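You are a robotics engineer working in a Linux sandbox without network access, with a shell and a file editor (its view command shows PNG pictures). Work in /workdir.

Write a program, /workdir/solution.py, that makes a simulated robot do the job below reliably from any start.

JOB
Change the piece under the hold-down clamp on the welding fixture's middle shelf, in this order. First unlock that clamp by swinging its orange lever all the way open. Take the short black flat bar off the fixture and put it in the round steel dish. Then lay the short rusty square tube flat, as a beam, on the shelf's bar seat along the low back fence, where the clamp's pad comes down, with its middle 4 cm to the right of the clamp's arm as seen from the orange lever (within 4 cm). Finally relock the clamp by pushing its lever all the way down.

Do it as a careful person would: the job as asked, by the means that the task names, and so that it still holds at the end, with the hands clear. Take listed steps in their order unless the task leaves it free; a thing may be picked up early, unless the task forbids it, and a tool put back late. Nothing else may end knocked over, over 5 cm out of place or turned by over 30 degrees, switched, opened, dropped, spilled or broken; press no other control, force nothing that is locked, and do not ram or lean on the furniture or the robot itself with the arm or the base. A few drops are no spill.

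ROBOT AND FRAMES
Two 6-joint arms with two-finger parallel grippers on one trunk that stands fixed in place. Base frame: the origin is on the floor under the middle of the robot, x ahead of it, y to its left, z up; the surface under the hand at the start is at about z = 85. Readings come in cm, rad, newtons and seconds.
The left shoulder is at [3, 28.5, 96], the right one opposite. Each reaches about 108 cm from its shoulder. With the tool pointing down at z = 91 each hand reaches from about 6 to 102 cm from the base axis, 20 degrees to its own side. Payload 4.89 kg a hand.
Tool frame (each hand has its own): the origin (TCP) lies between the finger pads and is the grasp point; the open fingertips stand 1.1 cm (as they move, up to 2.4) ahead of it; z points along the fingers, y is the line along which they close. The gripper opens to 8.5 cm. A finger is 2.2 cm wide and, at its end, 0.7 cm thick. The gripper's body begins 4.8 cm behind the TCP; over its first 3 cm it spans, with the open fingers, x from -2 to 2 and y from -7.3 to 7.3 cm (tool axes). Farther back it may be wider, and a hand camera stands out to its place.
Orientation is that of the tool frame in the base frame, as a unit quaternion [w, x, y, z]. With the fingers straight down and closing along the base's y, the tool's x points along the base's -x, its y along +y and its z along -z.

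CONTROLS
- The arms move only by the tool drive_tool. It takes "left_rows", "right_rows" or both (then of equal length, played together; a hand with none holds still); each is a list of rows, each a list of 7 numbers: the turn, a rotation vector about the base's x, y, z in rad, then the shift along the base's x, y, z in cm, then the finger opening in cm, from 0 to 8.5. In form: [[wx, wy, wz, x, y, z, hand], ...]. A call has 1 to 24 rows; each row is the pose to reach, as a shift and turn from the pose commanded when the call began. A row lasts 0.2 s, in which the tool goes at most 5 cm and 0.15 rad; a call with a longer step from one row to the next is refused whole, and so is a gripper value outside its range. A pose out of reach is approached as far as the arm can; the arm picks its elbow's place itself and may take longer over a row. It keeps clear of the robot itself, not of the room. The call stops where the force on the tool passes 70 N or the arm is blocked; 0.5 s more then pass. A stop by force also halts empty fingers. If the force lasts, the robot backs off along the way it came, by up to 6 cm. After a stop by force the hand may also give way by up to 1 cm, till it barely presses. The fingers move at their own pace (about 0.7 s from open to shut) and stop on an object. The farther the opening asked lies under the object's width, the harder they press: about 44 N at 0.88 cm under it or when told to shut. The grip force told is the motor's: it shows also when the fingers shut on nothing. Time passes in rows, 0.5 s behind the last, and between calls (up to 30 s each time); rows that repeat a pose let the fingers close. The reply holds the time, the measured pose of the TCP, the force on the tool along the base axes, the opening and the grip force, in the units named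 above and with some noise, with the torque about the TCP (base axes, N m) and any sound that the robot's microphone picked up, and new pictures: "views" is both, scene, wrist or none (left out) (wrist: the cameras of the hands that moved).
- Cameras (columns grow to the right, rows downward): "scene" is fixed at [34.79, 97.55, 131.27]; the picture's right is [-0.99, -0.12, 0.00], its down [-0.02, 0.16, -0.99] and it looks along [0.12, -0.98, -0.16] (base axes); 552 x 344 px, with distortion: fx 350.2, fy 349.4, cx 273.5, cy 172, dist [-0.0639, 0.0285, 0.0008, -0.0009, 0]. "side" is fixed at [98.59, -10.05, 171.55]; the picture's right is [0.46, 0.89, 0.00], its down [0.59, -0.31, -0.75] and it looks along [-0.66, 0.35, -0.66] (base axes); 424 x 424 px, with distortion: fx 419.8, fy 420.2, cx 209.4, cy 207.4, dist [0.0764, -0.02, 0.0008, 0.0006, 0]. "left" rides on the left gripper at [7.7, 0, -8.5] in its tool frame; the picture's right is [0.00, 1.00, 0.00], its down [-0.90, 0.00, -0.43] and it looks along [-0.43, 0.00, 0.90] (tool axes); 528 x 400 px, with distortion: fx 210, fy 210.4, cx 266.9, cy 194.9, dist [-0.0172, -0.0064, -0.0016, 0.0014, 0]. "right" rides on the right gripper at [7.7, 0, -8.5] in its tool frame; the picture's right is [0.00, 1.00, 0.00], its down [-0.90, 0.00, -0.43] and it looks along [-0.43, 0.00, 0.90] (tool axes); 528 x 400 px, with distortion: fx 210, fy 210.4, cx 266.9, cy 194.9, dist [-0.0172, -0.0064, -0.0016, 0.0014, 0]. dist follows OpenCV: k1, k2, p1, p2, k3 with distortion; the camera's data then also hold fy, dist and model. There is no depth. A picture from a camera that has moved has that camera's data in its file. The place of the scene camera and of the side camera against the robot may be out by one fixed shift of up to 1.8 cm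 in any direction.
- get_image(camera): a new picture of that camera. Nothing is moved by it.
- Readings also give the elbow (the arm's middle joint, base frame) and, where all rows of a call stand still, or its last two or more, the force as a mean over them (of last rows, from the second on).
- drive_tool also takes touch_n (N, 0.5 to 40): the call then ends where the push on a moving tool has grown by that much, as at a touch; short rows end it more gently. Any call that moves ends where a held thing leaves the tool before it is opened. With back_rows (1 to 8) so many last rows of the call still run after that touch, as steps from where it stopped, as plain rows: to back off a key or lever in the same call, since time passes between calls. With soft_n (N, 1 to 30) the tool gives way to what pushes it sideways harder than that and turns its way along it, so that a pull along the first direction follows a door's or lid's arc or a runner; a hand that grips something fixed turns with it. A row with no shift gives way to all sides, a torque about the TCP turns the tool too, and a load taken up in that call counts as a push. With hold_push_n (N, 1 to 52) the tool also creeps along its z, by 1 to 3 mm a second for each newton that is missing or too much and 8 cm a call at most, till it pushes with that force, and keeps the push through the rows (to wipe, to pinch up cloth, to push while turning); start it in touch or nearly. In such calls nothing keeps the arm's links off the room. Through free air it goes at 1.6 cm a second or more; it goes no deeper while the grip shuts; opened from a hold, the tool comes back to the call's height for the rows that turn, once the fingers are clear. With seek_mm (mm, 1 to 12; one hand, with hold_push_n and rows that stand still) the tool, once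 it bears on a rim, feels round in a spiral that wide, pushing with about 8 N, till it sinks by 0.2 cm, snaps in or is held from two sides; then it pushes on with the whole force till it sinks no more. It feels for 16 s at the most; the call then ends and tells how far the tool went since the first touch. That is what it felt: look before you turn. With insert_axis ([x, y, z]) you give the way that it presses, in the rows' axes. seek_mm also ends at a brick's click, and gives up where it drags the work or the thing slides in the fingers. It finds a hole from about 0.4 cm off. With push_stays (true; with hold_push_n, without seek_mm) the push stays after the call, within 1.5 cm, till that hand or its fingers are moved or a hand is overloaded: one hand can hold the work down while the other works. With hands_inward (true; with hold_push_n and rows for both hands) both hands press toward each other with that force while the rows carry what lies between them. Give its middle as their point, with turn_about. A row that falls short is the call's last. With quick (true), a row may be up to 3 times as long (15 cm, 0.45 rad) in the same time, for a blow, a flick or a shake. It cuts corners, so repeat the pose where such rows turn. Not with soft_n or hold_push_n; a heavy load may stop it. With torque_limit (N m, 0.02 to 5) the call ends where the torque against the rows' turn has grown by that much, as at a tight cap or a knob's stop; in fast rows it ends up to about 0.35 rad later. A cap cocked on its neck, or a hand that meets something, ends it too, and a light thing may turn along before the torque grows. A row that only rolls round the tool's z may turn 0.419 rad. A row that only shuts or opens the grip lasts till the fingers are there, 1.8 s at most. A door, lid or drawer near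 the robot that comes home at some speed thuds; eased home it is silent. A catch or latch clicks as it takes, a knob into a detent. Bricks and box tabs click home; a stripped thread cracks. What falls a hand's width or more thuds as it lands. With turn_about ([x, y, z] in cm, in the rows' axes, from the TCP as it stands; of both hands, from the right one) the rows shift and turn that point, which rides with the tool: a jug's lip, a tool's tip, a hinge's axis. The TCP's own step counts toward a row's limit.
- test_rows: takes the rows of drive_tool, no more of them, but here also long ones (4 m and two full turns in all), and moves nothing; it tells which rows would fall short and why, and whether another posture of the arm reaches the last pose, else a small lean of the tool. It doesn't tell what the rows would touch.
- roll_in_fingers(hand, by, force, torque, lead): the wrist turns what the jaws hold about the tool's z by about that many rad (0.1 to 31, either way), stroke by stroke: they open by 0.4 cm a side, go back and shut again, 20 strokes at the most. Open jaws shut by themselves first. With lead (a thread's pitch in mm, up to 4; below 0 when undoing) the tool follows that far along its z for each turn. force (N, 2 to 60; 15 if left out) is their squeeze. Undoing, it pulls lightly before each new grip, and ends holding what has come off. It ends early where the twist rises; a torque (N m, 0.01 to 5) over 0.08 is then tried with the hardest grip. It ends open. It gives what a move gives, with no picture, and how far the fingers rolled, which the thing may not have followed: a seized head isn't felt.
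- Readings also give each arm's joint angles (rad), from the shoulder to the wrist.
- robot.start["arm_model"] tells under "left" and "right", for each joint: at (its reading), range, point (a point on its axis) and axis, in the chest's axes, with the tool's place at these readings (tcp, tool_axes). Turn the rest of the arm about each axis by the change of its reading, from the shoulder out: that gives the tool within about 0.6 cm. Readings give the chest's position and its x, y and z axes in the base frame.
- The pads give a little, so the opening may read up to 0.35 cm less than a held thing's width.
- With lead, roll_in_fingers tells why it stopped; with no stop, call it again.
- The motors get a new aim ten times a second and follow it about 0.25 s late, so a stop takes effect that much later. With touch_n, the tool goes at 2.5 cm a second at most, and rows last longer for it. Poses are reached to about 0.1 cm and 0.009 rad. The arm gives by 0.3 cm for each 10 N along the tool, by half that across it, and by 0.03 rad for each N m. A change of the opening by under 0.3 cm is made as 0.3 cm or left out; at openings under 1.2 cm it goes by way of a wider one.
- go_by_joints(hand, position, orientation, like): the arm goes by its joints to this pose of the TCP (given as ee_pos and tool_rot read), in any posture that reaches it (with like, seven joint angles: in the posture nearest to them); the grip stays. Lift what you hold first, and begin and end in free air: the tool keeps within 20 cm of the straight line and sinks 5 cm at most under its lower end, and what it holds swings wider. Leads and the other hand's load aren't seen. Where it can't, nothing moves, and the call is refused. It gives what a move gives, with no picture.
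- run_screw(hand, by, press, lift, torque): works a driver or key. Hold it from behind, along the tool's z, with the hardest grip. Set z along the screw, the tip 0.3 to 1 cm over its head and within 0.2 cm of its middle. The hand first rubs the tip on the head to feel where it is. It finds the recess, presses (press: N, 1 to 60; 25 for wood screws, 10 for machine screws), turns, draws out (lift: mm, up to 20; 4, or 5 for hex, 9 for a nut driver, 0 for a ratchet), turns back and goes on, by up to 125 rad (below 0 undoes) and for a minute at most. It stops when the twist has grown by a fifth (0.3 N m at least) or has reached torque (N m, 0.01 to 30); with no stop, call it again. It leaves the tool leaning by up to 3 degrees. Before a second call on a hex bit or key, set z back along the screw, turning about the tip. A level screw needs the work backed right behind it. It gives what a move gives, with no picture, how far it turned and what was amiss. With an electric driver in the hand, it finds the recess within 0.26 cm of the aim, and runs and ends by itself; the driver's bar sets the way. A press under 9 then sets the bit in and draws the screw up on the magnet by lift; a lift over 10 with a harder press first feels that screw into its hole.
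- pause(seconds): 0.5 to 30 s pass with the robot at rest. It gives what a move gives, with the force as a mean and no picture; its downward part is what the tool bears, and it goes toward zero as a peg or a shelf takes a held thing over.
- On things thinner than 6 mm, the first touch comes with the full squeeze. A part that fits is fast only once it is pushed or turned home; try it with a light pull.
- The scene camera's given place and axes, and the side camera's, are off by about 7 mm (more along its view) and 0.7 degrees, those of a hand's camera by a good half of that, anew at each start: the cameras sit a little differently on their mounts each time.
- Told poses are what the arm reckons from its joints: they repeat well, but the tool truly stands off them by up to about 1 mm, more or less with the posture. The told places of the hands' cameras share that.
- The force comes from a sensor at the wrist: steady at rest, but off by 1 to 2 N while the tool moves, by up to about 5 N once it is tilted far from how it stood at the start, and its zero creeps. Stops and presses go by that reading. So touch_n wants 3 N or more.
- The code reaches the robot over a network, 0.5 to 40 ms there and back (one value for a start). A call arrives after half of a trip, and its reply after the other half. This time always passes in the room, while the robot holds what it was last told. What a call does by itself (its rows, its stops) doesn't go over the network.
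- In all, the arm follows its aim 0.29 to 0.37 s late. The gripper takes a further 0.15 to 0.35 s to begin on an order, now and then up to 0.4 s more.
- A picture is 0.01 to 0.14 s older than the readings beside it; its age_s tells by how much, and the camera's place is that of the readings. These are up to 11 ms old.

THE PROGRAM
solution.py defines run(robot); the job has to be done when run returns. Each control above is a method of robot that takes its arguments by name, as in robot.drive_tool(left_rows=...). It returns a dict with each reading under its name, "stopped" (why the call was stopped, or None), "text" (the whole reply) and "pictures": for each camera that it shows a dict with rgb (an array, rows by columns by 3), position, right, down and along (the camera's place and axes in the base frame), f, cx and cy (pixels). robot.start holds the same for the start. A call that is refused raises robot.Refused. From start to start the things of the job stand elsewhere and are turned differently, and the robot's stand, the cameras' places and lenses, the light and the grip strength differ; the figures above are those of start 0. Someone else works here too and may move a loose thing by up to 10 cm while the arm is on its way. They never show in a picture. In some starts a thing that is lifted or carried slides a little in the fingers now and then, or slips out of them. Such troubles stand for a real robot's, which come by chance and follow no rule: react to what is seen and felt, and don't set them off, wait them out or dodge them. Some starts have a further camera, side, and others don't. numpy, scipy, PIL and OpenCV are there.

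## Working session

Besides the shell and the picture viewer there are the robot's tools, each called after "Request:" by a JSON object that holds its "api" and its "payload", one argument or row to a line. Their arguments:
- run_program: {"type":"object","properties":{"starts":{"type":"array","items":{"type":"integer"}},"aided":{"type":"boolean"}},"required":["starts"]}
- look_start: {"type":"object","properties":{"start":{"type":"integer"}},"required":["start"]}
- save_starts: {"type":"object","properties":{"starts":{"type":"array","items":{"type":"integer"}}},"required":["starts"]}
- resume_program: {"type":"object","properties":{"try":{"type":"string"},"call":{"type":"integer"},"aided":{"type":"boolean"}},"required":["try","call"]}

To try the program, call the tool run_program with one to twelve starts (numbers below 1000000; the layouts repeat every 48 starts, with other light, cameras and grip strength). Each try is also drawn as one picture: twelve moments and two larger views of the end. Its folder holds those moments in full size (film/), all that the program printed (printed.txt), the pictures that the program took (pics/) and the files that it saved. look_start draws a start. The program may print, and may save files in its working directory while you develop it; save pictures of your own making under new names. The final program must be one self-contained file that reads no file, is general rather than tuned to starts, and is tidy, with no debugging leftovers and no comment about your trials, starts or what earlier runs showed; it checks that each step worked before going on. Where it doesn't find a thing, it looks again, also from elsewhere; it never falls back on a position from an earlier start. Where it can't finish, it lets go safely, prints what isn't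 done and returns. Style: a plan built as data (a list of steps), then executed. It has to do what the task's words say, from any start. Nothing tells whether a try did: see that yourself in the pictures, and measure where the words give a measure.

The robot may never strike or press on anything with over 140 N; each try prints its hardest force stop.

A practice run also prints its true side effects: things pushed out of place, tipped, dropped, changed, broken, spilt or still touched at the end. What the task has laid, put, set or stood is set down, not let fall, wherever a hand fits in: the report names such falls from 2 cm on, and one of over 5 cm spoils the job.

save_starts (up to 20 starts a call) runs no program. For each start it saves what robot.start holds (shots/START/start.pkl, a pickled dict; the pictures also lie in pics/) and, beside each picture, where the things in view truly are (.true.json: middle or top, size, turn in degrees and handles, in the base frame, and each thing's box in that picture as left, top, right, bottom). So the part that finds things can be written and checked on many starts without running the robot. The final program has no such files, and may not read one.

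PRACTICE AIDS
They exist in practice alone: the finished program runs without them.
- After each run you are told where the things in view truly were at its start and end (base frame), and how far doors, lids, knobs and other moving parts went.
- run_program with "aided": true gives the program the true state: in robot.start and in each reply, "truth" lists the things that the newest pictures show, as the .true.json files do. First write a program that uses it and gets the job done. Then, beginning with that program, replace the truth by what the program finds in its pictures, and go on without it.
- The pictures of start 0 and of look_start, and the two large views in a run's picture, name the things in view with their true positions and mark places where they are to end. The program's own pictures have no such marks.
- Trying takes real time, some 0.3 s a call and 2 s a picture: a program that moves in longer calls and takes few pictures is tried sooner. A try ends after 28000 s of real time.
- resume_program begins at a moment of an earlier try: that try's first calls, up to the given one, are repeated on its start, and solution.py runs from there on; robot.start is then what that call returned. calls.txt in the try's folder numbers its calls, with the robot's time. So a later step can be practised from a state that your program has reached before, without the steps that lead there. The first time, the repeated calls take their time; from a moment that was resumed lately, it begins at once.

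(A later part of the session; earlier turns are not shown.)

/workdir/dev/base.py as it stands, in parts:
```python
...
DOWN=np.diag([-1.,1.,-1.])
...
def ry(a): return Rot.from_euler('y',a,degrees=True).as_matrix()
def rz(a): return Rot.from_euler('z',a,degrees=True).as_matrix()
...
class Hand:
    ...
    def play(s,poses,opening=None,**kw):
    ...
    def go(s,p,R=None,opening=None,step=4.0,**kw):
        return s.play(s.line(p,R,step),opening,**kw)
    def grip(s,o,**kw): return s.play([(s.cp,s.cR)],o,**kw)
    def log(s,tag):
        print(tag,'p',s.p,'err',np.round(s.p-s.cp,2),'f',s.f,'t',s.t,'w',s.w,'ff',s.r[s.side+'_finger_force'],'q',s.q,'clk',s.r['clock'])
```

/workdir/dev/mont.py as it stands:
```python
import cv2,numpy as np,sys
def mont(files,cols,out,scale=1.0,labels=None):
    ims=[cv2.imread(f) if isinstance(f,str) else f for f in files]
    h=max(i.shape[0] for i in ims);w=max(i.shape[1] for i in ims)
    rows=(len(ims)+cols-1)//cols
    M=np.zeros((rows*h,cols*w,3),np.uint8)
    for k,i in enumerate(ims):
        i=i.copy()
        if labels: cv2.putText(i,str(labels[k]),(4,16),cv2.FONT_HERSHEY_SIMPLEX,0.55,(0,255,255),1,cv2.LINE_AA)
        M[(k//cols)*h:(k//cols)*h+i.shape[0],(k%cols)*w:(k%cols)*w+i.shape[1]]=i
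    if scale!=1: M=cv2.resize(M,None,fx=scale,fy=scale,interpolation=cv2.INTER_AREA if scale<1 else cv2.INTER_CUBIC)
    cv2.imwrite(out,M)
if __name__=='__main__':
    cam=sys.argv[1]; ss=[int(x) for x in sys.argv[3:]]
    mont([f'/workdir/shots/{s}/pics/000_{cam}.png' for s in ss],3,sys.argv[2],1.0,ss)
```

Request:
{"api": "run_program", "payload": {
  "starts": [0],
  "aided": true
}}

```text
start 0: the program ran to its end; ended at 29 s after 31 calls; force stops 0; side effects: clamp right bar is still touched; picture: runs/005_start0/film.png
truly, at the start (base frame, cm): middle clamp lever middle [47.8, 18.8, 116.8], turned to -0.0 degrees (shut 0.0, open 58.0); flat bar middle [64.0, 15.0, 112.9], turned -90.0 degrees; steel parts dish middle [38.0, -7.2, 87.1], turned -80.0 degrees; rusty tube end middle [36.3, 14.8, 86.3], turned -91.0 degrees; crossbar seat top [65.4, 20.1, 112.3], turned -90.0 degrees; right clamp bar middle [61.3, -11.0, 138.7], turned to 0.0 degrees (shut -1.0, open 82.0); right push clamp lever middle [64.7, -18.6, 133.5], turned to 0.0 degrees (shut 0.0, open 98.0); middle clamp bar middle [61.4, 18.8, 118.2], turned to -0.0 degrees (shut -1.0, open 82.0); left clamp bar middle [61.3, 51.2, 138.1], turned to 0.0 degrees (shut -1.0, open 82.0); foot plate middle [65.9, -7.6, 104.8], turned -90.0 degrees; left push clamp lever middle [62.1, 53.6, 133.6], turned to 98.0 degrees (shut 0.0, open 98.0)
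truly, at the end (base frame, cm): middle clamp lever middle [49.1, 18.8, 123.9], turned to 58.0 degrees (shut 0.0, open 58.0); flat bar middle [64.0, 15.0, 112.9], turned -90.0 degrees; steel parts dish middle [38.0, -7.2, 87.1], turned -80.0 degrees; rusty tube end middle [36.3, 14.8, 86.3], turned -91.0 degrees; crossbar seat top [65.4, 20.1, 112.3], turned -90.0 degrees; middle clamp bar middle [57.1, 18.8, 122.4], turned to 79.7 degrees (shut -1.0, open 82.0); foot plate middle [65.9, -7.6, 104.8], turned -90.0 degrees; welding fixture middle [63.7, 19.8, 115.6], turned -90.0 degrees; knurled table bolt middle [57.5, 2.5, 86.2], turned -90.0 degrees; knurled table bolt middle [67.5, 7.5, 86.2], turned -90.0 degrees; foot plate middle [65.4, 46.8, 104.8], turned -90.0 degrees
truly, parts that move: middle clamp lever turns from 0 (shut) to 58 (open) degrees: -0 at the start, -0 to 58 on the way, 58 at the end; right clamp bar turns from -1 (shut) to 82 (open) degrees: 0 at the start, 0 to 0 on the way, -0 at the end; right push clamp lever turns from 0 (shut) to 98 (open) degrees: 0 at the start, 0 to 0 on the way, 0 at the end; middle clamp bar turns from -1 (shut) to 82 (open) degrees: -0 at the start, -0 to 79.8 on the way, 79.7 at the end; left clamp bar turns from -1 (shut) to 82 (open) degrees: 0 at the start, 0 to 0 on the way, -0 at the end; left push clamp lever turns from 0 (shut) to 98 (open) degrees: 98 at the start, 98 to 98 on the way, 98 at the end; right clamp lever turns from 0 (shut) to 58 (open) degrees: 0 at the start, 0 to 0 on the way, 0 at the end; right push clamp plunger slides from -1 (shut) to 14 (open) mm: -0 at the start, -0 to -0 on the way, -0 at the end
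] clk 12.7
a=28 p [ 44.33  18.78 122.11] err [-0.05 -0.02  0.02] f [-2.5 -0.4 -3.9] t [ 0.02  0.28 -0.18] w 1.16 ff 43.7 q [ 0.337 -0.382  0.     1.895  2.04   1.745  0.29 ] clk 13.7
a=32 p [ 44.55  18.78 122.84] err [-0.06 -0.02  0.02] f [-2.4  1.1 -3.7] t [-0.14  0.29 -0.28] w 1.16 ff 43.7 q [ 0.321 -0.353  0.     1.824  1.932  1.717  0.286] clk 14.7
a=36 p [ 44.82  18.79 123.48] err [-0.08 -0.01 -0.04] f [-1.1 -1.1 -2.4] t [ 0.06  0.21 -0.02] w 1.16 ff 43.4 q [ 0.305 -0.321  0.     1.754  1.834  1.693  0.281] clk 15.7
a=40 p [ 45.16  18.79 124.2 ] err [-0.07 -0.01 -0.01] f [-4.2  0.7 -2.2] t [0.17 0.16 0.11] w 1.16 ff 44.1 q [ 0.29  -0.279  0.     1.674  1.726  1.667  0.272] clk 16.7
[('middle clamp lever', 39.7), ('middle clamp bar', 36.2)]
a=44 p [ 45.54  18.78 124.87] err [-0.07 -0.02 -0.  ] f [-2.8 -1.  -1.9] t [0.13 0.15 0.02] w 1.16 ff 43.3 q [ 0.274 -0.236  0.     1.595  1.625  1.644  0.264] clk 17.7
a=48 p [ 45.99  18.8  125.54] err [-0.05  0.    0.03] f [-3.2  0.1 -0.5] t [0.1  0.21 0.03] w 1.16 ff 43.4 q [ 0.26  -0.188  0.     1.513  1.522  1.623  0.255] clk 18.7
a=52 p [ 46.41  18.79 126.07] err [-0.09 -0.01 -0.04] f [-1.8 -1.5 -0.3] t [-0.3   0.06 -0.1 ] w 1.16 ff 43.8 q [ 0.248 -0.141  0.     1.436  1.429  1.604  0.244] clk 19.7
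a=56 p [ 46.91  18.81 126.66] err [-0.1   0.01 -0.02] f [-2.5 -1.4  0. ] t [-0.34  0.1  -0.08] w 1.16 ff 43.9 q [ 0.236 -0.089  0.     1.353  1.332  1.587  0.234] clk 20.7
a=60 p [ 47.3   18.78 127.02] err [-0.26 -0.02 -0.19] f [-7.9 -1.6 -5.6] t [-0.11 -0.24  0.03] w 1.16 ff 43.8 q [ 0.225 -0.037  0.     1.276  1.237  1.571  0.225] clk 21.7
[('middle clamp lever', 58.0), ('middle clamp bar', 79.8)]
clock: 21.7
left_ee_pos: [47.3, 18.78, 127.02]
left_tool_rot: [-0.001, 0.0, 1.0, 0.0]
left_ft_force: [-7.9, -1.6, -5.6]
left_torque: [-0.11, -0.24, 0.03]
left_grip_width: 1.16
left_finger_force: 43.8
left_joint angles: [0.225, -0.037, 0.0, 1.276, 1.237, 1.571, 0.225]
left_elbow: [4.3, 41.69, 138.49]
right_ee_pos: [29.95, -29.99, 135.97]
right_tool_rot: [0.001, 0.0, 1.0, 0.002]
right_ft_force: [0.0, 0.2, -0.3]
right_torque: [-0.02, 0.01, 0.0]
right_grip_width: 8.52
right_finger_force: 0.1
right_joint angles: [-0.061, -0.408, 0.0, 1.283, 0.876, 1.567, -0.059]
right_elbow: [-10.8, -40.3, 135.02]
left joints allow a turn about the tool's z of: [3.142, -2.793]
chest position: [-0.03, -0.01, 95.99]
chest axes: [[1.0, 0.0, 0.0002], [0.0, 1.0, 0.0], [-0.0002, 0.0, 1.0]]
[('middle clamp lever', 58.0), ('middle clamp bar', 79.7)]
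```

```bash
cd /workdir; head -c 3500 runs/005_start0/printed.txt; ls runs/005_start0/pics; python3 - <<'E'
import sys,glob; sys.path.insert(0,'dev')
from mont import mont
f=sorted(glob.glob('runs/005_start0/pics/*.png'))[4:]
f=[f[0]]+f[-4:]
mont(f,3,'dev/m1.png',1.2,[x[-13:] for x in f])
E
```

```text
[ 54.9  18.8 119.1]
park p [ 29.94 -29.98 135.96] err [-0.06  0.02 -0.04] f [-0.1  0.1  0. ] t [0.   0.01 0.  ] w 8.52 ff 0.1 q [-0.066 -0.412  0.     1.285  0.874  1.564 -0.065] clk 1.8
{'stopped': None, 'text': 'left hand would fall short: row 2, 3 (row 2: joint 3 at its end (1 is at the shoulder); short by 27.1 cm and 0.0 rad; no clear posture reaches the last pose from here)', 'left hand would fall short': 'row 2, 3 (row 2: joint 3 at its end (1 is at the shoulder); short by 27.1 cm and 0.0 rad; no clear posture reaches the last pose from here)', 'pictures': {}}
pre p [ 39.63  18.8  119.49] err [-0.07  0.    0.09] f [ 2.9  1.1 -2.3] t [ 0.   -0.01 -0.19] w 4.0 ff 0.1 q [ 0.539 -0.51   0.     2.33   2.796  2.032  0.293] clk 4.2
at p [ 44.22  18.85 116.88] err [0.01 0.05 0.08] f [ 2.3  1.4 -2.7] t [-0.01 -0.1  -0.24] w 4.0 ff 0.0 q [ 0.449 -0.389  0.     2.342  2.95   1.958  0.239] clk 5.2
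grip p [ 44.19  18.79 116.83] err [-0.02 -0.01  0.03] f [ 2.8  0.1 -2.8] t [ 0.04 -0.09  0.  ] w 1.16 ff 43.8 q [ 0.452 -0.386  0.     2.349  2.967  1.962  0.236] clk 6.6
clock: 6.6
left_ee_pos: [44.19, 18.79, 116.83]
left_tool_rot: [0.502, 0.0, 0.865, 0.0]
left_ft_force: [2.8, 0.1, -2.8]
left_mean force: [2.75, 0.88, -2.65]
left_torque: [0.04, -0.09, 0.0]
left_grip_width: 1.16
left_finger_force: 43.8
left_joint angles: [0.452, -0.386, 0.0, 2.349, 2.967, 1.962, 0.236]
left_elbow: [-8.71, 48.39, 135.4]
right_ee_pos: [29.98, -29.99, 135.96]
right_tool_rot: [0.001, 0.001, 1.0, 0.002]
right_ft_force: [0.0, 0.1, -0.2]
right_mean force: [0.21, 0.11, -0.19]
right_torque: [-0.01, 0.01, 0.01]
right_grip_width: 8.52
right_finger_force: 0.1
right_joint angles: [-0.061, -0.408, 0.0, 1.283, 0.876, 1.567, -0.059]
right_elbow: [-10.8, -40.3, 135.02]
left joints allow a turn about the tool's z of: [3.142, -2.793]
chest position: [-0.01, -0.01, 95.99]
chest axes: [[1.0, 0.0, 0.0], [0.0, 1.0, 0.0], [0.0, 0.0, 1.0]]
a=4 p [ 44.06  18.79 117.54] err [-0.01 -0.01 -0.01] f [ 2.7  0.9 -3.3] t [ 0.05  0.05 -0.39] w 1.16 ff 44.0 q [ 0.438 -0.415  0.     2.293  2.808  1.932  0.257] clk 7.6
a=8 p [ 43.99  18.81 118.23] err [-0.    0.01 -0.08] f [ 2.2  1.7 -4.3] t [ 0.08  0.21 -0.15] w 1.16 ff 43.8 q [ 0.424 -0.435  0.     2.234  2.66   1.902  0.272] clk 8.6
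a=12 p [ 43.94  18.8  119.04] err [-0.02  0.   -0.03] f [-0.6  1.  -4.5] t [-0.02  0.17  0.04] w 1.16 ff 43.3 q [ 0.408 -0.442  0.     2.173  2.524  1.869  0.283] clk 9.6
a=16 p [ 43.97  18.79 119.8 ] err [-0.02 -0.01 -0.04] f [-0.3  1.3 -4.1] t [-0.16  0.34 -0.01] w 1.16 ff 43.9 q [ 0.391 -0.438  0.     2.108  2.395  1.838  0.29 ] clk 10.6
a=20 p [ 44.03  18.79 120.54] err [-0.04 -0.01 -0.06] f [-3.3  0.2 -4. ] t [-0.15  0.21  0.01] w 1.16 ff 43.7 q [ 0.374 -0.428  0.     2.042  2.276  1.806  0.291] clk 11.7
[('middle clamp lever', 19.5), ('middle clamp bar', 7.7)]
a=24 p [ 44.15  18.78 121.31] err [-0.05 -0.02 -0.04] f [-0.2  1.2 -4. ] t [-0.18  0.16 -0.1 ] w 1.16 ff 43.5 q [ 0.356 -0.41   0.     1.972  2.159  1.777  0.293] clk 12.7
a=28 p [ 44.33  18.78 122.11] err [-0.05 -0.02  0.02] f [-2.5 -0.4 -3.9] t [ 0.02  0.28 -0.18] w 1.16 ff 43.7 q [ 0.337 -0.382  0.     1.895  2.04   1.745  0.29 ] clk 13.7
a=32 p [ 44.55  18.78 122.84] err [-0.06 -0.02  0.02] f [-2.4  1.1 -3.7] t [-0.14  0.29 -0.28] w 1.16 ff 43.7 q [ 0.321 -0.353  0.     1.824  1.932  1.717  0.286] clk 14.7
a=36 p [ 44.82  18.79 123.48] err [-0.08 -0.01 -0.04] f [-1.1 -1.1 -2.4] t [ 0.06  0.21 -0.02] w 1.16 ff 43.4 q [ 0.305 -0.321  0.     1.754  1.834  1.69000_left.json
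000_left.png
000_right.json
000_right.png
000_scene.json
000_scene.png
000_side.json
000_side.png
006_left.json
006_left.png
013_scene.json
013_scene.png
020_scene.json
020_scene.png
027_scene.json
027_scene.png
030_scene.json
030_scene.png
032_left.json
032_left.png
033_side.json
033_side.png
035_left.json
035_left.png
```

View /workdir/dev/m1.png

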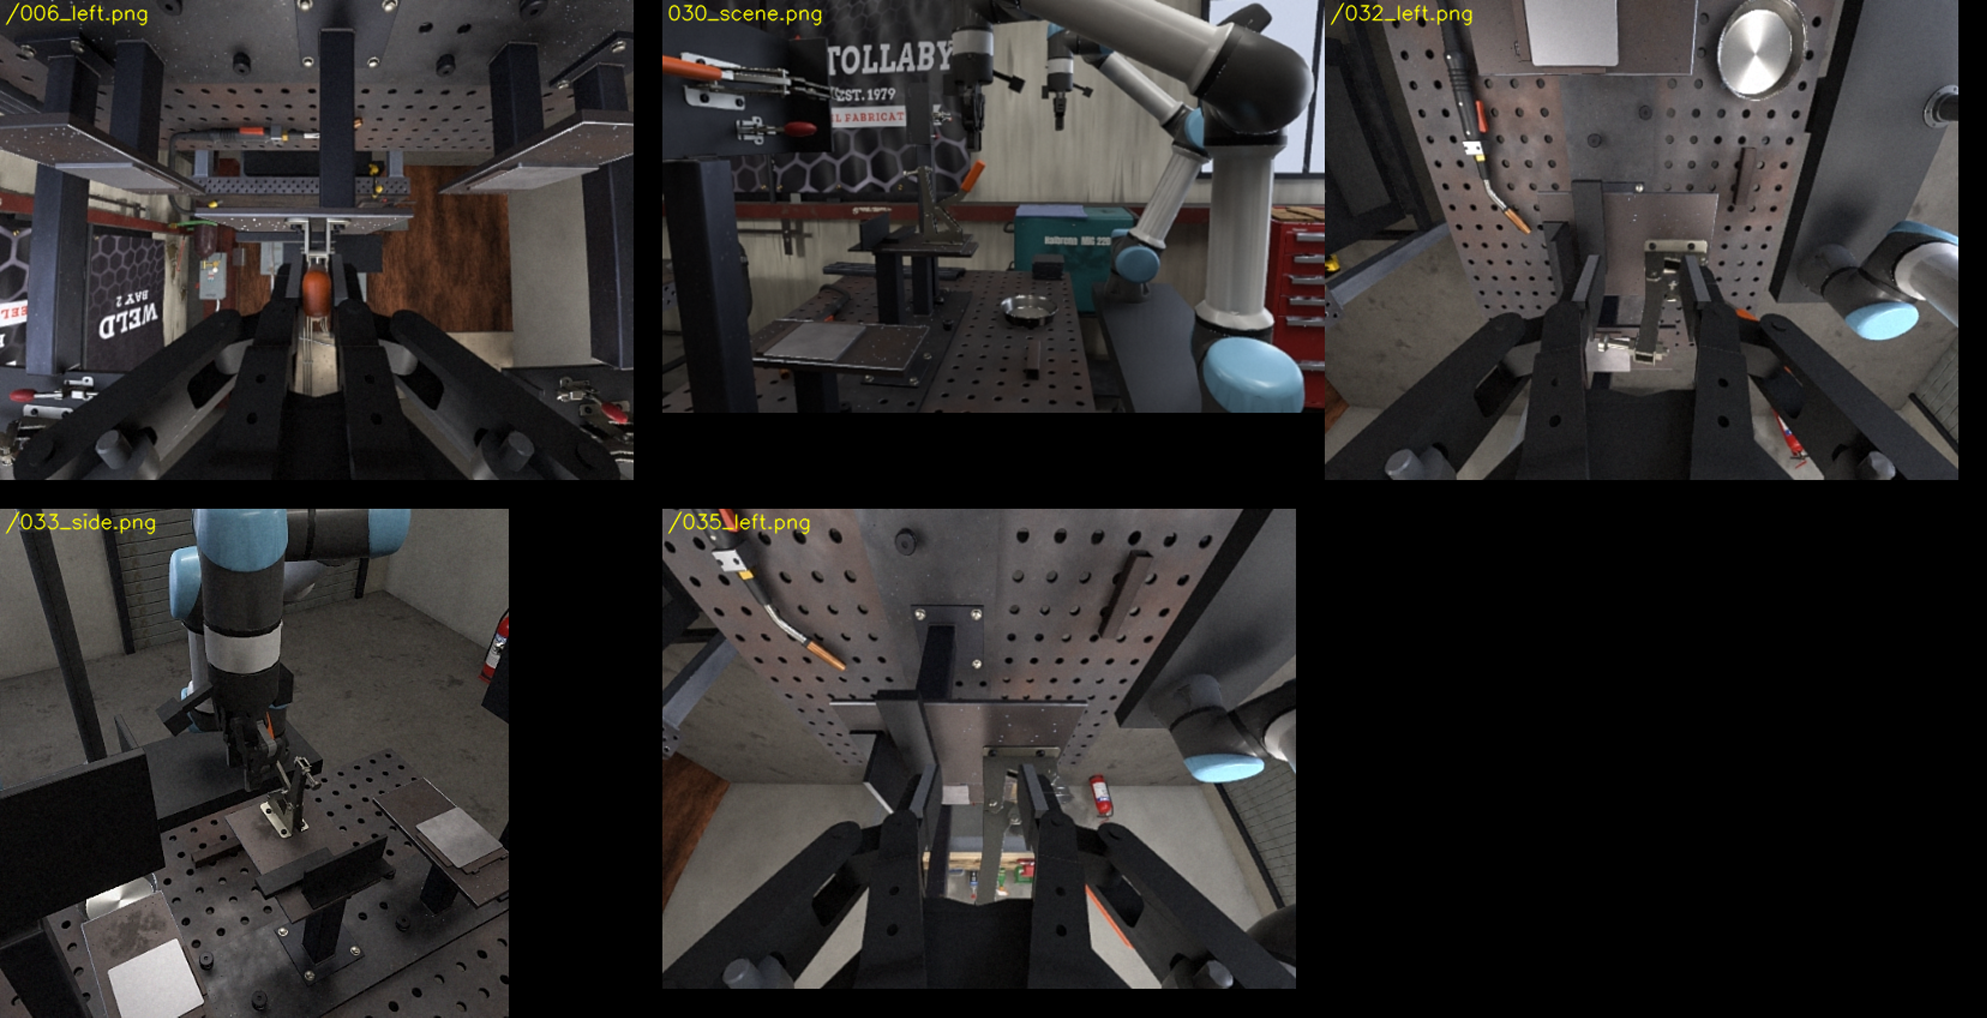

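View /workdir/runs/005_start0/film.png

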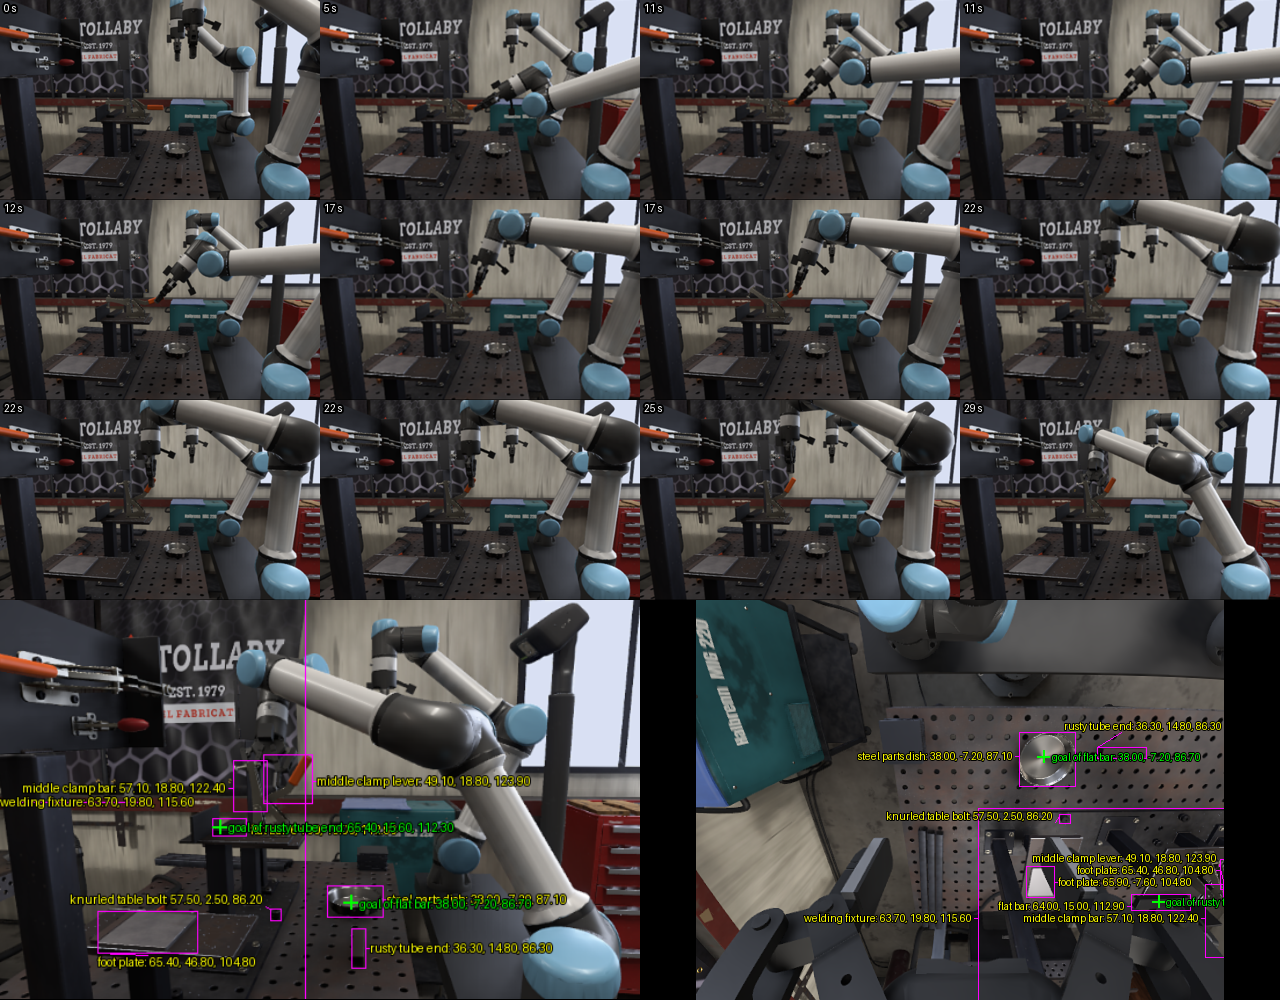

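```bash
cd /workdir; cat >> dev/base.py <<'E'
def tip(w): return 2.4-(5.67-np.sqrt(5.7**2-(w/2-0.55)**2))
def truth(robot,cam,*names):
    r=robot.get_image(camera=cam)
    for t in r['truth']:
        if any(n in t['name'] for n in names): print('   TRUE',{k:v for k,v in t.items() if k in('name','centre','yaw','tilt','now','foot_top_z','size')})
    return {t['name']:t for t in r['truth']}
def swing(L,P,th0,a0,a1):
    g=np.array([-10.5,0,-2.7]); R0=ry(-th0)@DOWN; g=g-0.3*R0[:,2]
    L.go(P+ry(a0)@(g-6*R0[:,2]),ry(a0)@R0,opening=4); L.go(P+ry(a0)@g); L.grip(0); L.log('lever grip')
    L.play([(P+ry(a)@g,ry(a)@R0) for a in np.linspace(a0,a1,16)[1:]]); L.log('swung')
    L.grip(4); L.go(L.cp-5*L.cR[:,2])
E
cat dev/base.py > solution.py; cat >> solution.py <<'E'
def run(robot):
    T={t['name']:t for t in robot.start['truth']}
    P=np.array(T['middle clamp lever']['pivot']); print(P)
    L=Hand(robot,'left'); Rr=Hand(robot,'right')
    Rr.go([40,-30,136]); Rr.log('park')
    # fingertip length against the table
    L.go([58,30,95],DOWN)
    for w in (8.5,5,3.2,0):
        L.go([59,30,89],opening=w); L.grip(w)
        r=L.go([59,30,85.5],step=0.25,touch_n=4); L.log(f'touch {w} model {tip(w):.2f}'); print(r['stopped'])
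        L.go([59,30,89])
    L.go([55,25,120])
    swing(L,P,78,0,60)
    L.go(L.cp+[-5,-14,0])
    Rr.go(P+[-14,-30,-3],rz(40)@ry(-55)@DOWN); Rr.log('watch')
    truth(robot,'right','flat bar','middle clamp')
E
```

```text
(no output)
```

Request:
{"api": "run_program", "payload": {
  "starts": [3],
  "aided": true
}}

```text
start 3: the program ran to its end; ended at 46 s after 28 calls; force stops 0; side effects: none; picture: runs/006_start3/film.png
truly, at the start (base frame, cm): middle clamp lever middle [77.8, 13.8, 116.8], turned to -0.0 degrees (shut 0.0, open 58.0); flat bar middle [94.0, 10.0, 112.9], turned -90.0 degrees; steel parts dish middle [65.4, -9.2, 87.1], turned 141.0 degrees; rusty tube end middle [70.4, 14.7, 86.3], turned 80.0 degrees; crossbar seat top [95.4, 15.1, 112.3], turned -90.0 degrees
truly, at the end (base frame, cm): middle clamp lever middle [79.2, 13.8, 123.9], turned to 58.0 degrees (shut 0.0, open 58.0); flat bar middle [94.0, 10.0, 112.9], turned -90.0 degrees; steel parts dish middle [65.4, -9.2, 87.1], turned 141.0 degrees; rusty tube end middle [70.4, 14.7, 86.3], turned 80.0 degrees; crossbar seat top [95.4, 15.1, 112.3], turned -90.0 degrees; middle clamp bar middle [87.1, 13.8, 122.4], turned to 79.8 degrees (shut -1.0, open 82.0); right clamp bar middle [91.3, -16.0, 138.7], turned to -0.0 degrees (shut -1.0, open 82.0); foot plate middle [95.9, -12.6, 104.8], turned -90.0 degrees; right push clamp plunger middle [96.1, -15.6, 133.5], slid to -0.0 (shut -0.1, open 1.4); right push clamp lever middle [94.7, -23.6, 133.5], turned to 0.0 degrees (shut 0.0, open 98.0); right clamp lever middle [92.9, -29.5, 138.7], turned to 0.0 degrees (shut 0.0, open 58.0); knurled table bolt middle [87.5, -2.5, 86.2], turned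 -90.0 degrees; welding fixture middle [93.7, 14.8, 115.6], turned -90.0 degrees; foot plate middle [62.4, -50.0, 91.3], turned -90.0 degrees; foot plate middle [63.3, -50.2, 90.7], turned -90.0 degrees; foot plate middle [63.0, -50.3, 90.1], turned -90.0 degrees
truly, parts that move: middle clamp lever turns from 0 (shut) to 58 (open) degrees: -0 at the start, -0 to 58 on the way, 58 at the end; middle clamp bar turns from -1 (shut) to 82 (open) degrees: -0 at the start, -0 to 79.8 on the way, 79.8 at the end; right clamp bar turns from -1 (shut) to 82 (open) degrees: 0 at the start, 0 to 0 on the way, -0 at the end; right push clamp plunger slides from -1 (shut) to 14 (open) mm: 0 at the start, 0 to 0 on the way, -0 at the end; left clamp bar turns from -1 (shut) to 82 (open) degrees: 0 at the start, 0 to 0 on the way, -0 at the end; left push clamp lever turns from 0 (shut) to 98 (open) degrees: 98 at the start, 98 to 98 on the way, 98 at the end; right push clamp lever turns from 0 (shut) to 98 (open) degrees: 0 at the start, 0 to 0 on the way, 0 at the end; right clamp lever turns from 0 (shut) to 58 (open) degrees: 0 at the start, 0 to 0 on the way, 0 at the end
he commanded pose now lies on the row's line, as far along as the tool got
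  STOP stopped in row 10 (left hand): the force on the tool changed by as much as was asked; the commanded pose now lies on the row's line, as far along as the tool got short [ 0.01 -0.01 -1.59]
touch 5 model 2.09 p [58.99 30.01 87.09] err [0. 0. 0.] f [ 0.  -0.4  1. ] t [0.07 0.01 0.  ] w 5.04 ff 0.1 q [-0.026  0.302  0.     1.969  2.272  1.571 -0.026] clk 16.0
stopped in row 10 (left hand): the force on the tool changed by as much as was asked; the commanded pose now lies on the row's line, as far along as the tool got
  STOP stopped in row 9 (left hand): the force on the tool changed by as much as was asked; the commanded pose now lies on the row's line, as far along as the tool got short [ 0.08  0.01 -1.84]
touch 3.2 model 2.33 p [58.92 29.99 87.34] err [0. 0. 0.] f [0.5 0.  2. ] t [0.01 0.04 0.02] w 3.24 ff 0.1 q [-0.026  0.298  0.     1.969  2.267  1.571 -0.026] clk 21.4
stopped in row 9 (left hand): the force on the tool changed by as much as was asked; the commanded pose now lies on the row's line, as far along as the tool got
  STOP stopped in row 9 (left hand): the force on the tool changed by as much as was asked; the commanded pose now lies on the row's line, as far along as the tool got short [-0.04  0.   -1.88]
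touch 0 model 2.40 p [59.04 30.   87.38] err [0. 0. 0.] f [ 0.6 -0.4  1.8] t [0.05 0.04 0.  ] w 0.0 ff 20.7 q [-0.026  0.298  0.     1.965  2.265  1.571 -0.026] clk 26.9
stopped in row 9 (left hand): the force on the tool changed by as much as was asked; the commanded pose now lies on the row's line, as far along as the tool got
lever grip p [ 74.15  13.79 116.48] err [ 0.04 -0.01  0.02] f [3.5 1.6 2.1] t [ 0.02  0.45 -0.41] w 1.16 ff 28.2 q [0.307 0.414 0.    1.789 3.55  1.871 0.068] clk 35.5
swung p [ 76.96  13.79 126.91] err [-0.26 -0.01 -0.22] f [-6.4  2.  -6.3] t [-0.16  0.23 -0.07] w 1.16 ff 28.9 q [0.223 0.56  0.    0.616 1.475 1.639 0.213] clk 39.2
  STOP None short [-0.32 -1.19  0.18]
watch p [ 70.87 -16.18 116.03] err [-0.03  0.02 -0.07] f [-5.2  4.   0.8] t [-0.45 -0.44 -0.69] w 8.52 ff 0.1 q [-0.003  0.159  0.     1.812  2.794  1.019 -0.452] clk 46.3
   TRUE {'name': 'middle clamp lever', 'centre': [79.2, 13.8, 123.9], 'now': 58.0}
   TRUE {'name': 'flat bar', 'centre': [94.0, 10.0, 112.9], 'size': [12.0, 3.2, 1.2], 'yaw': -90.0, 'tilt': 0, 'foot_top_z': [112.3, 113.5]}
   TRUE {'name': 'middle clamp bar', 'centre': [87.1, 13.8, 122.4], 'now': 79.8}
```

```bash
cd /workdir; head -5 runs/006_start3/printed.txt | cut -c1-250; tail -8 runs/006_start3/calls.txt; ls runs/006_start3/pics
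```

```text
[ 84.9  13.8 119.1]
park p [ 40.   -29.94 135.95] err [ 0.    0.06 -0.05] f [-0.2 -0.5  0.5] t [ 0.05 -0.02  0.  ] w 8.52 ff 0.0 q [-0.042 -0.204  0.     1.162  0.958  1.567 -0.044] clk 1.7
  STOP stopped in row 14 (left hand): the force on the tool changed by as much as was asked; the commanded pose now lies on the row's line, as far along as the tool got short [-0.01 -0.03 -0.57]
touch 8.5 model 1.07 p [59.01 30.03 86.07] err [0. 0. 0.] f [0.  0.5 1.1] t [-0.05 -0.04  0.01] w 8.52 ff 0.0 q [-0.026  0.319  0.     1.977  2.299  1.571 -0.028] clk 10.3
stopped in row 14 (left hand): the force on the tool changed by as much as was asked; the commanded pose now lies on the row's line, as far along as the tool got
21 34.1 s drive_tool
22 35.5 s drive_tool
23 39.2 s drive_tool
24 40.9 s drive_tool
25 42.0 s drive_tool
26 43.6 s drive_tool
27 46.3 s drive_tool
28 46.3 s get_image
000_left.json
000_left.png
000_right.json
000_right.png
000_scene.json
000_scene.png
000_side.json
000_side.png
036_right.json
036_right.png
```

View /workdir/runs/006_start3/film.png

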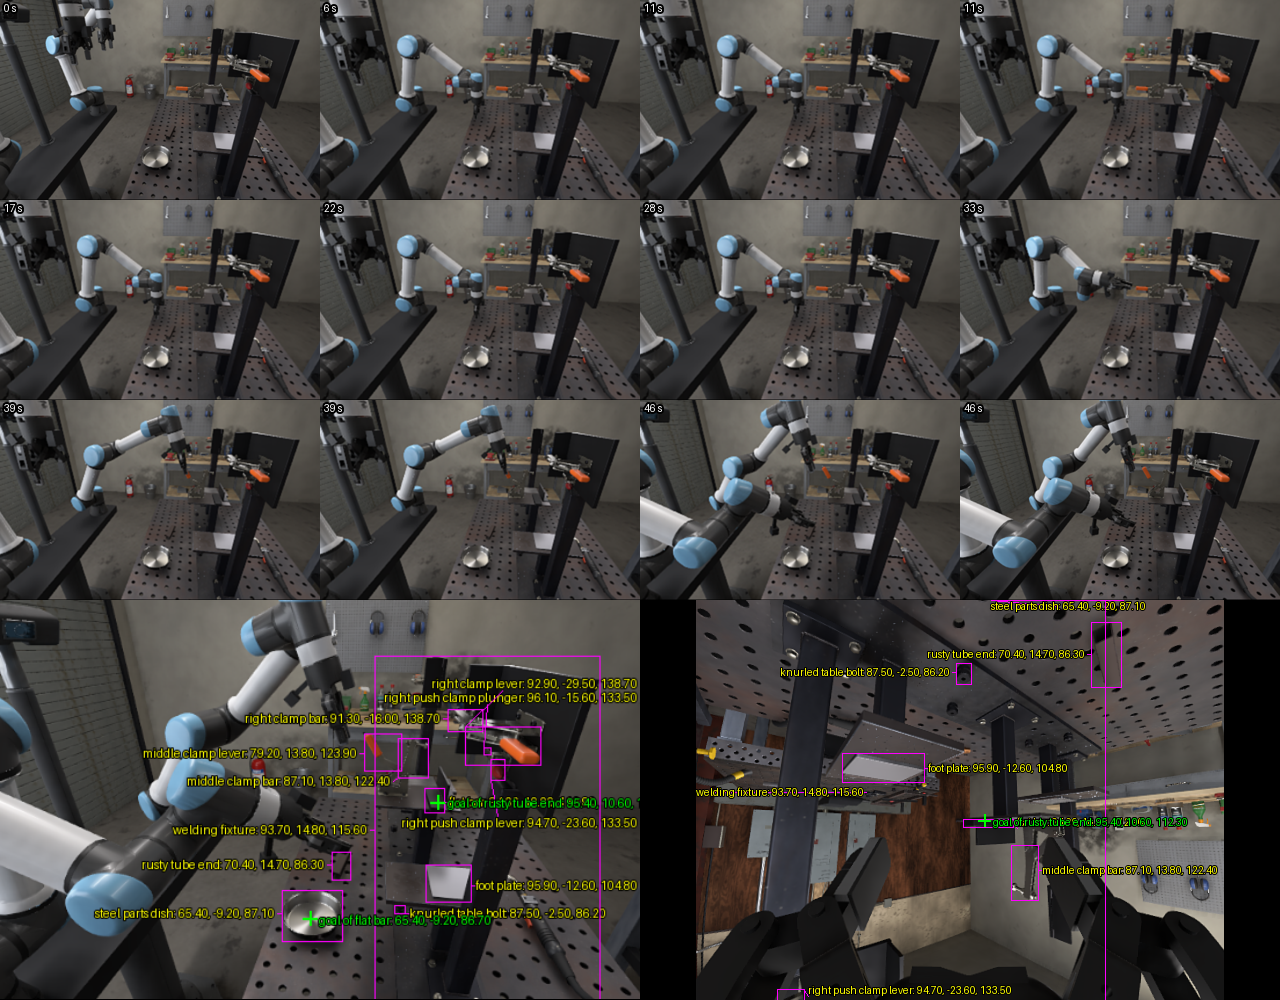

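```bash
cd /workdir; cat dev/base.py > solution.py; cat >> solution.py <<'E'
def run(robot):
    P=np.array([84.9,13.8,119.1])
    L=Hand(robot,'left'); Rr=Hand(robot,'right')
    Rr.go(P+[-8,-34,-1],rz(55)@ry(-50)@DOWN)
    def pose(C,th,y,depth=1.0):
        R=ry(-th)@rz(90)@DOWN
        return np.array([C[0],P[1]+y,C[2]])-(2.33-depth)*R[:,2],R
    C=P+[9.1,-3.8,-6.2]
    p,R=pose(C,35,-11.8)
    L.go(p-10*R[:,2],R,opening=5); L.log('pre'); L.go(p,step=2); L.log('beside')
    truth(robot,'right','flat bar'); robot.get_image(camera='left')
    L.go(p+[0,3,0],step=0.25,touch_n=4); L.log('edge'); print('edge y',L.p[1]+1.1-P[1])
    L.go(L.cp+[0,-0.15,0]); L.grip(0); L.grip(0); L.log('pinched')
    truth(robot,'right','flat bar'); robot.get_image(camera='left')
    L.go(L.cp+[0,-3,0],step=0.7); L.log('dragged out'); truth(robot,'right','flat bar')
    L.go(L.cp+[-3.3,0,0],step=0.7); L.log('dragged in'); T=truth(robot,'right','flat bar')
    L.grip(5); L.grip(5); L.log('open'); T=truth(robot,'right','flat bar')
    C=np.array(T['flat bar']['centre'])
    p,R=pose(C,26,-9.8)
    L.go(p,R,step=0.7); L.log('again'); L.grip(0); L.grip(0); L.log('gripped')
    truth(robot,'right','flat bar'); robot.get_image(camera='left')
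    L.go(L.cp+[-1,0,1.5],step=0.7); L.log('lifted'); truth(robot,'right','flat bar')
    robot.pause(seconds=10); truth(robot,'right','flat bar'); robot.get_image(camera='left')
E
```

```text
(no output)
```

Request:
{"api": "resume_program", "payload": {
  "try": "runs/006_start3",
  "call": 27,
  "aided": true
}}

```text
start 3: the program ran to its end; ended at 84 s after 28 calls; force stops 0; side effects: none; picture: runs/007_start3/film.png
truly, at the start (base frame, cm): middle clamp lever middle [77.8, 13.8, 116.8], turned to -0.0 degrees (shut 0.0, open 58.0); flat bar middle [94.0, 10.0, 112.9], turned -90.0 degrees; steel parts dish middle [65.4, -9.2, 87.1], turned 141.0 degrees; rusty tube end middle [70.4, 14.7, 86.3], turned 80.0 degrees; crossbar seat top [95.4, 15.1, 112.3], turned -90.0 degrees
truly, at the end (base frame, cm): middle clamp lever middle [77.5, 13.8, 120.1], turned to 25.7 degrees (shut 0.0, open 58.0); flat bar middle [94.9, 7.9, 112.9], turned -92.0 degrees; steel parts dish middle [65.4, -9.2, 87.1], turned 141.0 degrees; rusty tube end middle [70.4, 14.7, 86.3], turned 80.0 degrees; crossbar seat top [95.4, 15.1, 112.3], turned -90.0 degrees; middle clamp bar middle [91.2, 13.8, 119.4], turned to 14.2 degrees (shut -1.0, open 82.0); welding fixture middle [93.7, 14.8, 115.6], turned -90.0 degrees; foot plate middle [95.9, -12.6, 104.8], turned -90.0 degrees; right push clamp lever middle [94.7, -23.6, 133.5], turned to 0.0 degrees (shut 0.0, open 98.0); right push clamp plunger middle [96.1, -15.6, 133.5], slid to 0.0 (shut -0.1, open 1.4); right clamp bar middle [91.3, -16.0, 138.7], turned to -0.0 degrees (shut -1.0, open 82.0); right clamp lever middle [92.9, -29.5, 138.7], turned to 0.0 degrees (shut 0.0, open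 58.0); knurled table bolt middle [97.5, 2.5, 86.2], turned -90.0 degrees; knurled table bolt middle [87.5, -2.5, 86.2], turned -90.0 degrees; foot plate middle [95.4, 41.8, 104.8], turned -90.0 degrees; torch trigger middle [119.2, -1.5, 86.8], slid to -0.0 (shut 0.0, open 0.5)
truly, parts that move: middle clamp lever turns from 0 (shut) to 58 (open) degrees: -0 at the start, -0 to 58 on the way, 25.7 at the end; middle clamp bar turns from -1 (shut) to 82 (open) degrees: -0 at the start, -0 to 79.8 on the way, 14.2 at the end; right clamp bar turns from -1 (shut) to 82 (open) degrees: 0 at the start, 0 to 0 on the way, -0 at the end; right push clamp plunger slides from -1 (shut) to 14 (open) mm: 0 at the start, 0 to 0 on the way, 0 at the end; left clamp bar turns from -1 (shut) to 82 (open) degrees: 0 at the start, 0 to 0 on the way, -0 at the end; left push clamp lever turns from 0 (shut) to 98 (open) degrees: 98 at the start, 98 to 98 on the way, 98 at the end; right push clamp lever turns from 0 (shut) to 98 (open) degrees: 0 at the start, 0 to 0 on the way, 0 at the end; right clamp lever turns from 0 (shut) to 58 (open) degrees: 0 at the start, 0 to 0 on the way, 0 at the end
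 on the tool changed by as much as was asked; the commanded pose now lies on the row's line, as far along as the tool got short [ 0.23  0.39 -0.66]
edge p [ 92.92   4.51 114.85] err [0. 0. 0.] f [ 1.9 -0.1  1. ] t [-0.1   0.37 -0.09] w 5.0 ff 0.2 q [0.307 0.908 0.    0.503 2.03  1.737 1.826] clk 58.8
edge y -8.190000000000001
pinched p [ 92.68   4.35 115.45] err [-0.24 -0.01  0.6 ] f [-1.   0.2  7.4] t [-0.01  0.13 -0.1 ] w 0.0 ff 24.1 q [0.311 0.901 0.    0.504 2.032 1.74  1.826] clk 62.2
   TRUE {'name': 'flat bar', 'centre': [94.8, 10.1, 112.9], 'size': [12.0, 3.2, 1.2], 'yaw': -80.0, 'tilt': 0, 'foot_top_z': [112.3, 113.5]}
dragged out p [ 92.84   1.43 115.01] err [-0.08  0.07  0.16] f [1.  2.6 3.5] t [-0.1   0.27 -0.15] w 0.0 ff 23.6 q [0.344 0.984 0.    0.353 1.953 1.759 1.854] clk 63.9
   TRUE {'name': 'flat bar', 'centre': [94.5, 8.0, 113.1], 'size': [12.0, 3.2, 1.2], 'yaw': -73.0, 'tilt': 5, 'foot_top_z': [112.0, 114.3]}
dragged in p [ 89.54   1.41 114.9 ] err [-0.08  0.05  0.05] f [2.2 1.  0.6] t [-0.07  0.35 -0.12] w 0.0 ff 23.6 q [0.358 0.84  0.    0.625 2.079 1.766 1.866] clk 65.6
   TRUE {'name': 'flat bar', 'centre': [94.5, 8.0, 112.9], 'size': [12.0, 3.2, 1.2], 'yaw': -73.0, 'tilt': 0, 'foot_top_z': [112.3, 113.5]}
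open p [ 89.53   1.4  114.89] err [-0.09  0.04  0.04] f [2.4 1.1 0.8] t [-0.08  0.38 -0.13] w 5.04 ff 0.1 q [0.358 0.84  0.    0.623 2.077 1.766 1.866] clk 68.0
   TRUE {'name': 'flat bar', 'centre': [94.5, 8.0, 112.9], 'size': [12.0, 3.2, 1.2], 'yaw': -73.0, 'tilt': 0, 'foot_top_z': [112.3, 113.5]}
  STOP None short [ 1.53  0.69 -0.21]
again p [ 92.39   3.31 114.31] err [0. 0. 0.] f [ 0.8 -0.1  1.1] t [ 0.04  0.2  -0.02] w 5.04 ff 0.0 q [0.316 1.073 0.    0.124 1.698 1.717 1.848] clk 69.9
gripped p [ 92.22   2.97 114.83] err [-0.17 -0.34  0.52] f [ 0.6 -5.4  7.6] t [-0.14  0.27 -0.15] w 0.0 ff 23.9 q [0.318 1.093 0.    0.073 1.672 1.71  1.848] clk 72.5
   TRUE {'name': 'flat bar', 'centre': [94.4, 7.6, 114.3], 'size': [12.0, 3.2, 1.2], 'yaw': -78.0, 'tilt': 32, 'foot_top_z': [110.5, 118.1]}
lifted p [ 91.37   3.23 115.83] err [-0.02 -0.08  0.02] f [ 1.4  1.3 -0.2] t [-0.12  0.18 -0.12] w 0.0 ff 23.8 q [0.319 1.04  0.    0.148 1.686 1.716 1.854] clk 73.8
   TRUE {'name': 'flat bar', 'centre': [94.9, 7.9, 112.9], 'size': [12.0, 3.2, 1.2], 'yaw': -92.0, 'tilt': 0, 'foot_top_z': [112.3, 113.5]}
   TRUE {'name': 'flat bar', 'centre': [94.9, 7.9, 112.9], 'size': [12.0, 3.2, 1.2], 'yaw': -92.0, 'tilt': 0, 'foot_top_z': [112.3, 113.5]}
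```

```bash
cd /workdir; head -8 runs/007_start3/printed.txt | cut -c1-250;  python3 - <<'E'
import sys,glob; sys.path.insert(0,'dev')
from mont import mont
f=sorted(glob.glob('runs/007_start3/pics/*.png')); print(f)
f=[x for x in f if '000_' not in x][:6]
mont(f,3,'dev/m1.png',1.2,[x[-13:] for x in f])
E
```

```text
pre p [ 87.46   1.99 122.1 ] err [-0.04 -0.01 -0.08] f [1.8 1.3 0.5] t [-0.12  0.27 -0.13] w 5.0 ff 0.1 q [0.36  0.845 0.    0.407 1.829 1.765 1.864] clk 51.0
  STOP stopped in row 6 (left hand): the arm was blocked (forearm on something outside); the commanded pose is now the measured one short [ 2.15 -0.42 -5.13]
beside p [ 91.09   2.42 119.12] err [0. 0. 0.] f [ 2.5  0.8 -0.4] t [-0.05  0.3  -0.12] w 5.0 ff 0.0 q [0.34  0.925 0.    0.358 1.899 1.754 1.85 ] clk 53.6
   TRUE {'name': 'flat bar', 'centre': [94.0, 10.0, 112.9], 'size': [12.0, 3.2, 1.2], 'yaw': -90.0, 'tilt': 0, 'foot_top_z': [112.3, 113.5]}
  STOP stopped in row 23 (left hand): the force on the tool changed by as much as was asked; the commanded pose now lies on the row's line, as far along as the tool got short [ 0.23  0.39 -0.66]
edge p [ 92.92   4.51 114.85] err [0. 0. 0.] f [ 1.9 -0.1  1. ] t [-0.1   0.37 -0.09] w 5.0 ff 0.2 q [0.307 0.908 0.    0.503 2.03  1.737 1.826] clk 58.8
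edge y -8.190000000000001
pinched p [ 92.68   4.35 115.45] err [-0.24 -0.01  0.6 ] f [-1.   0.2  7.4] t [-0.01  0.13 -0.1 ] w 0.0 ff 24.1 q [0.311 0.901 0.    0.504 2.032 1.74  1.826] clk 62.2
['runs/007_start3/pics/041_right.png', 'runs/007_start3/pics/042_left.png', 'runs/007_start3/pics/048_right.png', 'runs/007_start3/pics/049_left.png', 'runs/007_start3/pics/052_right.png', 'runs/007_start3/pics/054_right.png', 'runs/007_start3/pics/057_right.png', 'runs/007_start3/pics/062_right.png', 'runs/007_start3/pics/063_left.png', 'runs/007_start3/pics/065_right.png', 'runs/007_start3/pics/068_right.png', 'runs/007_start3/pics/069_left.png']
```

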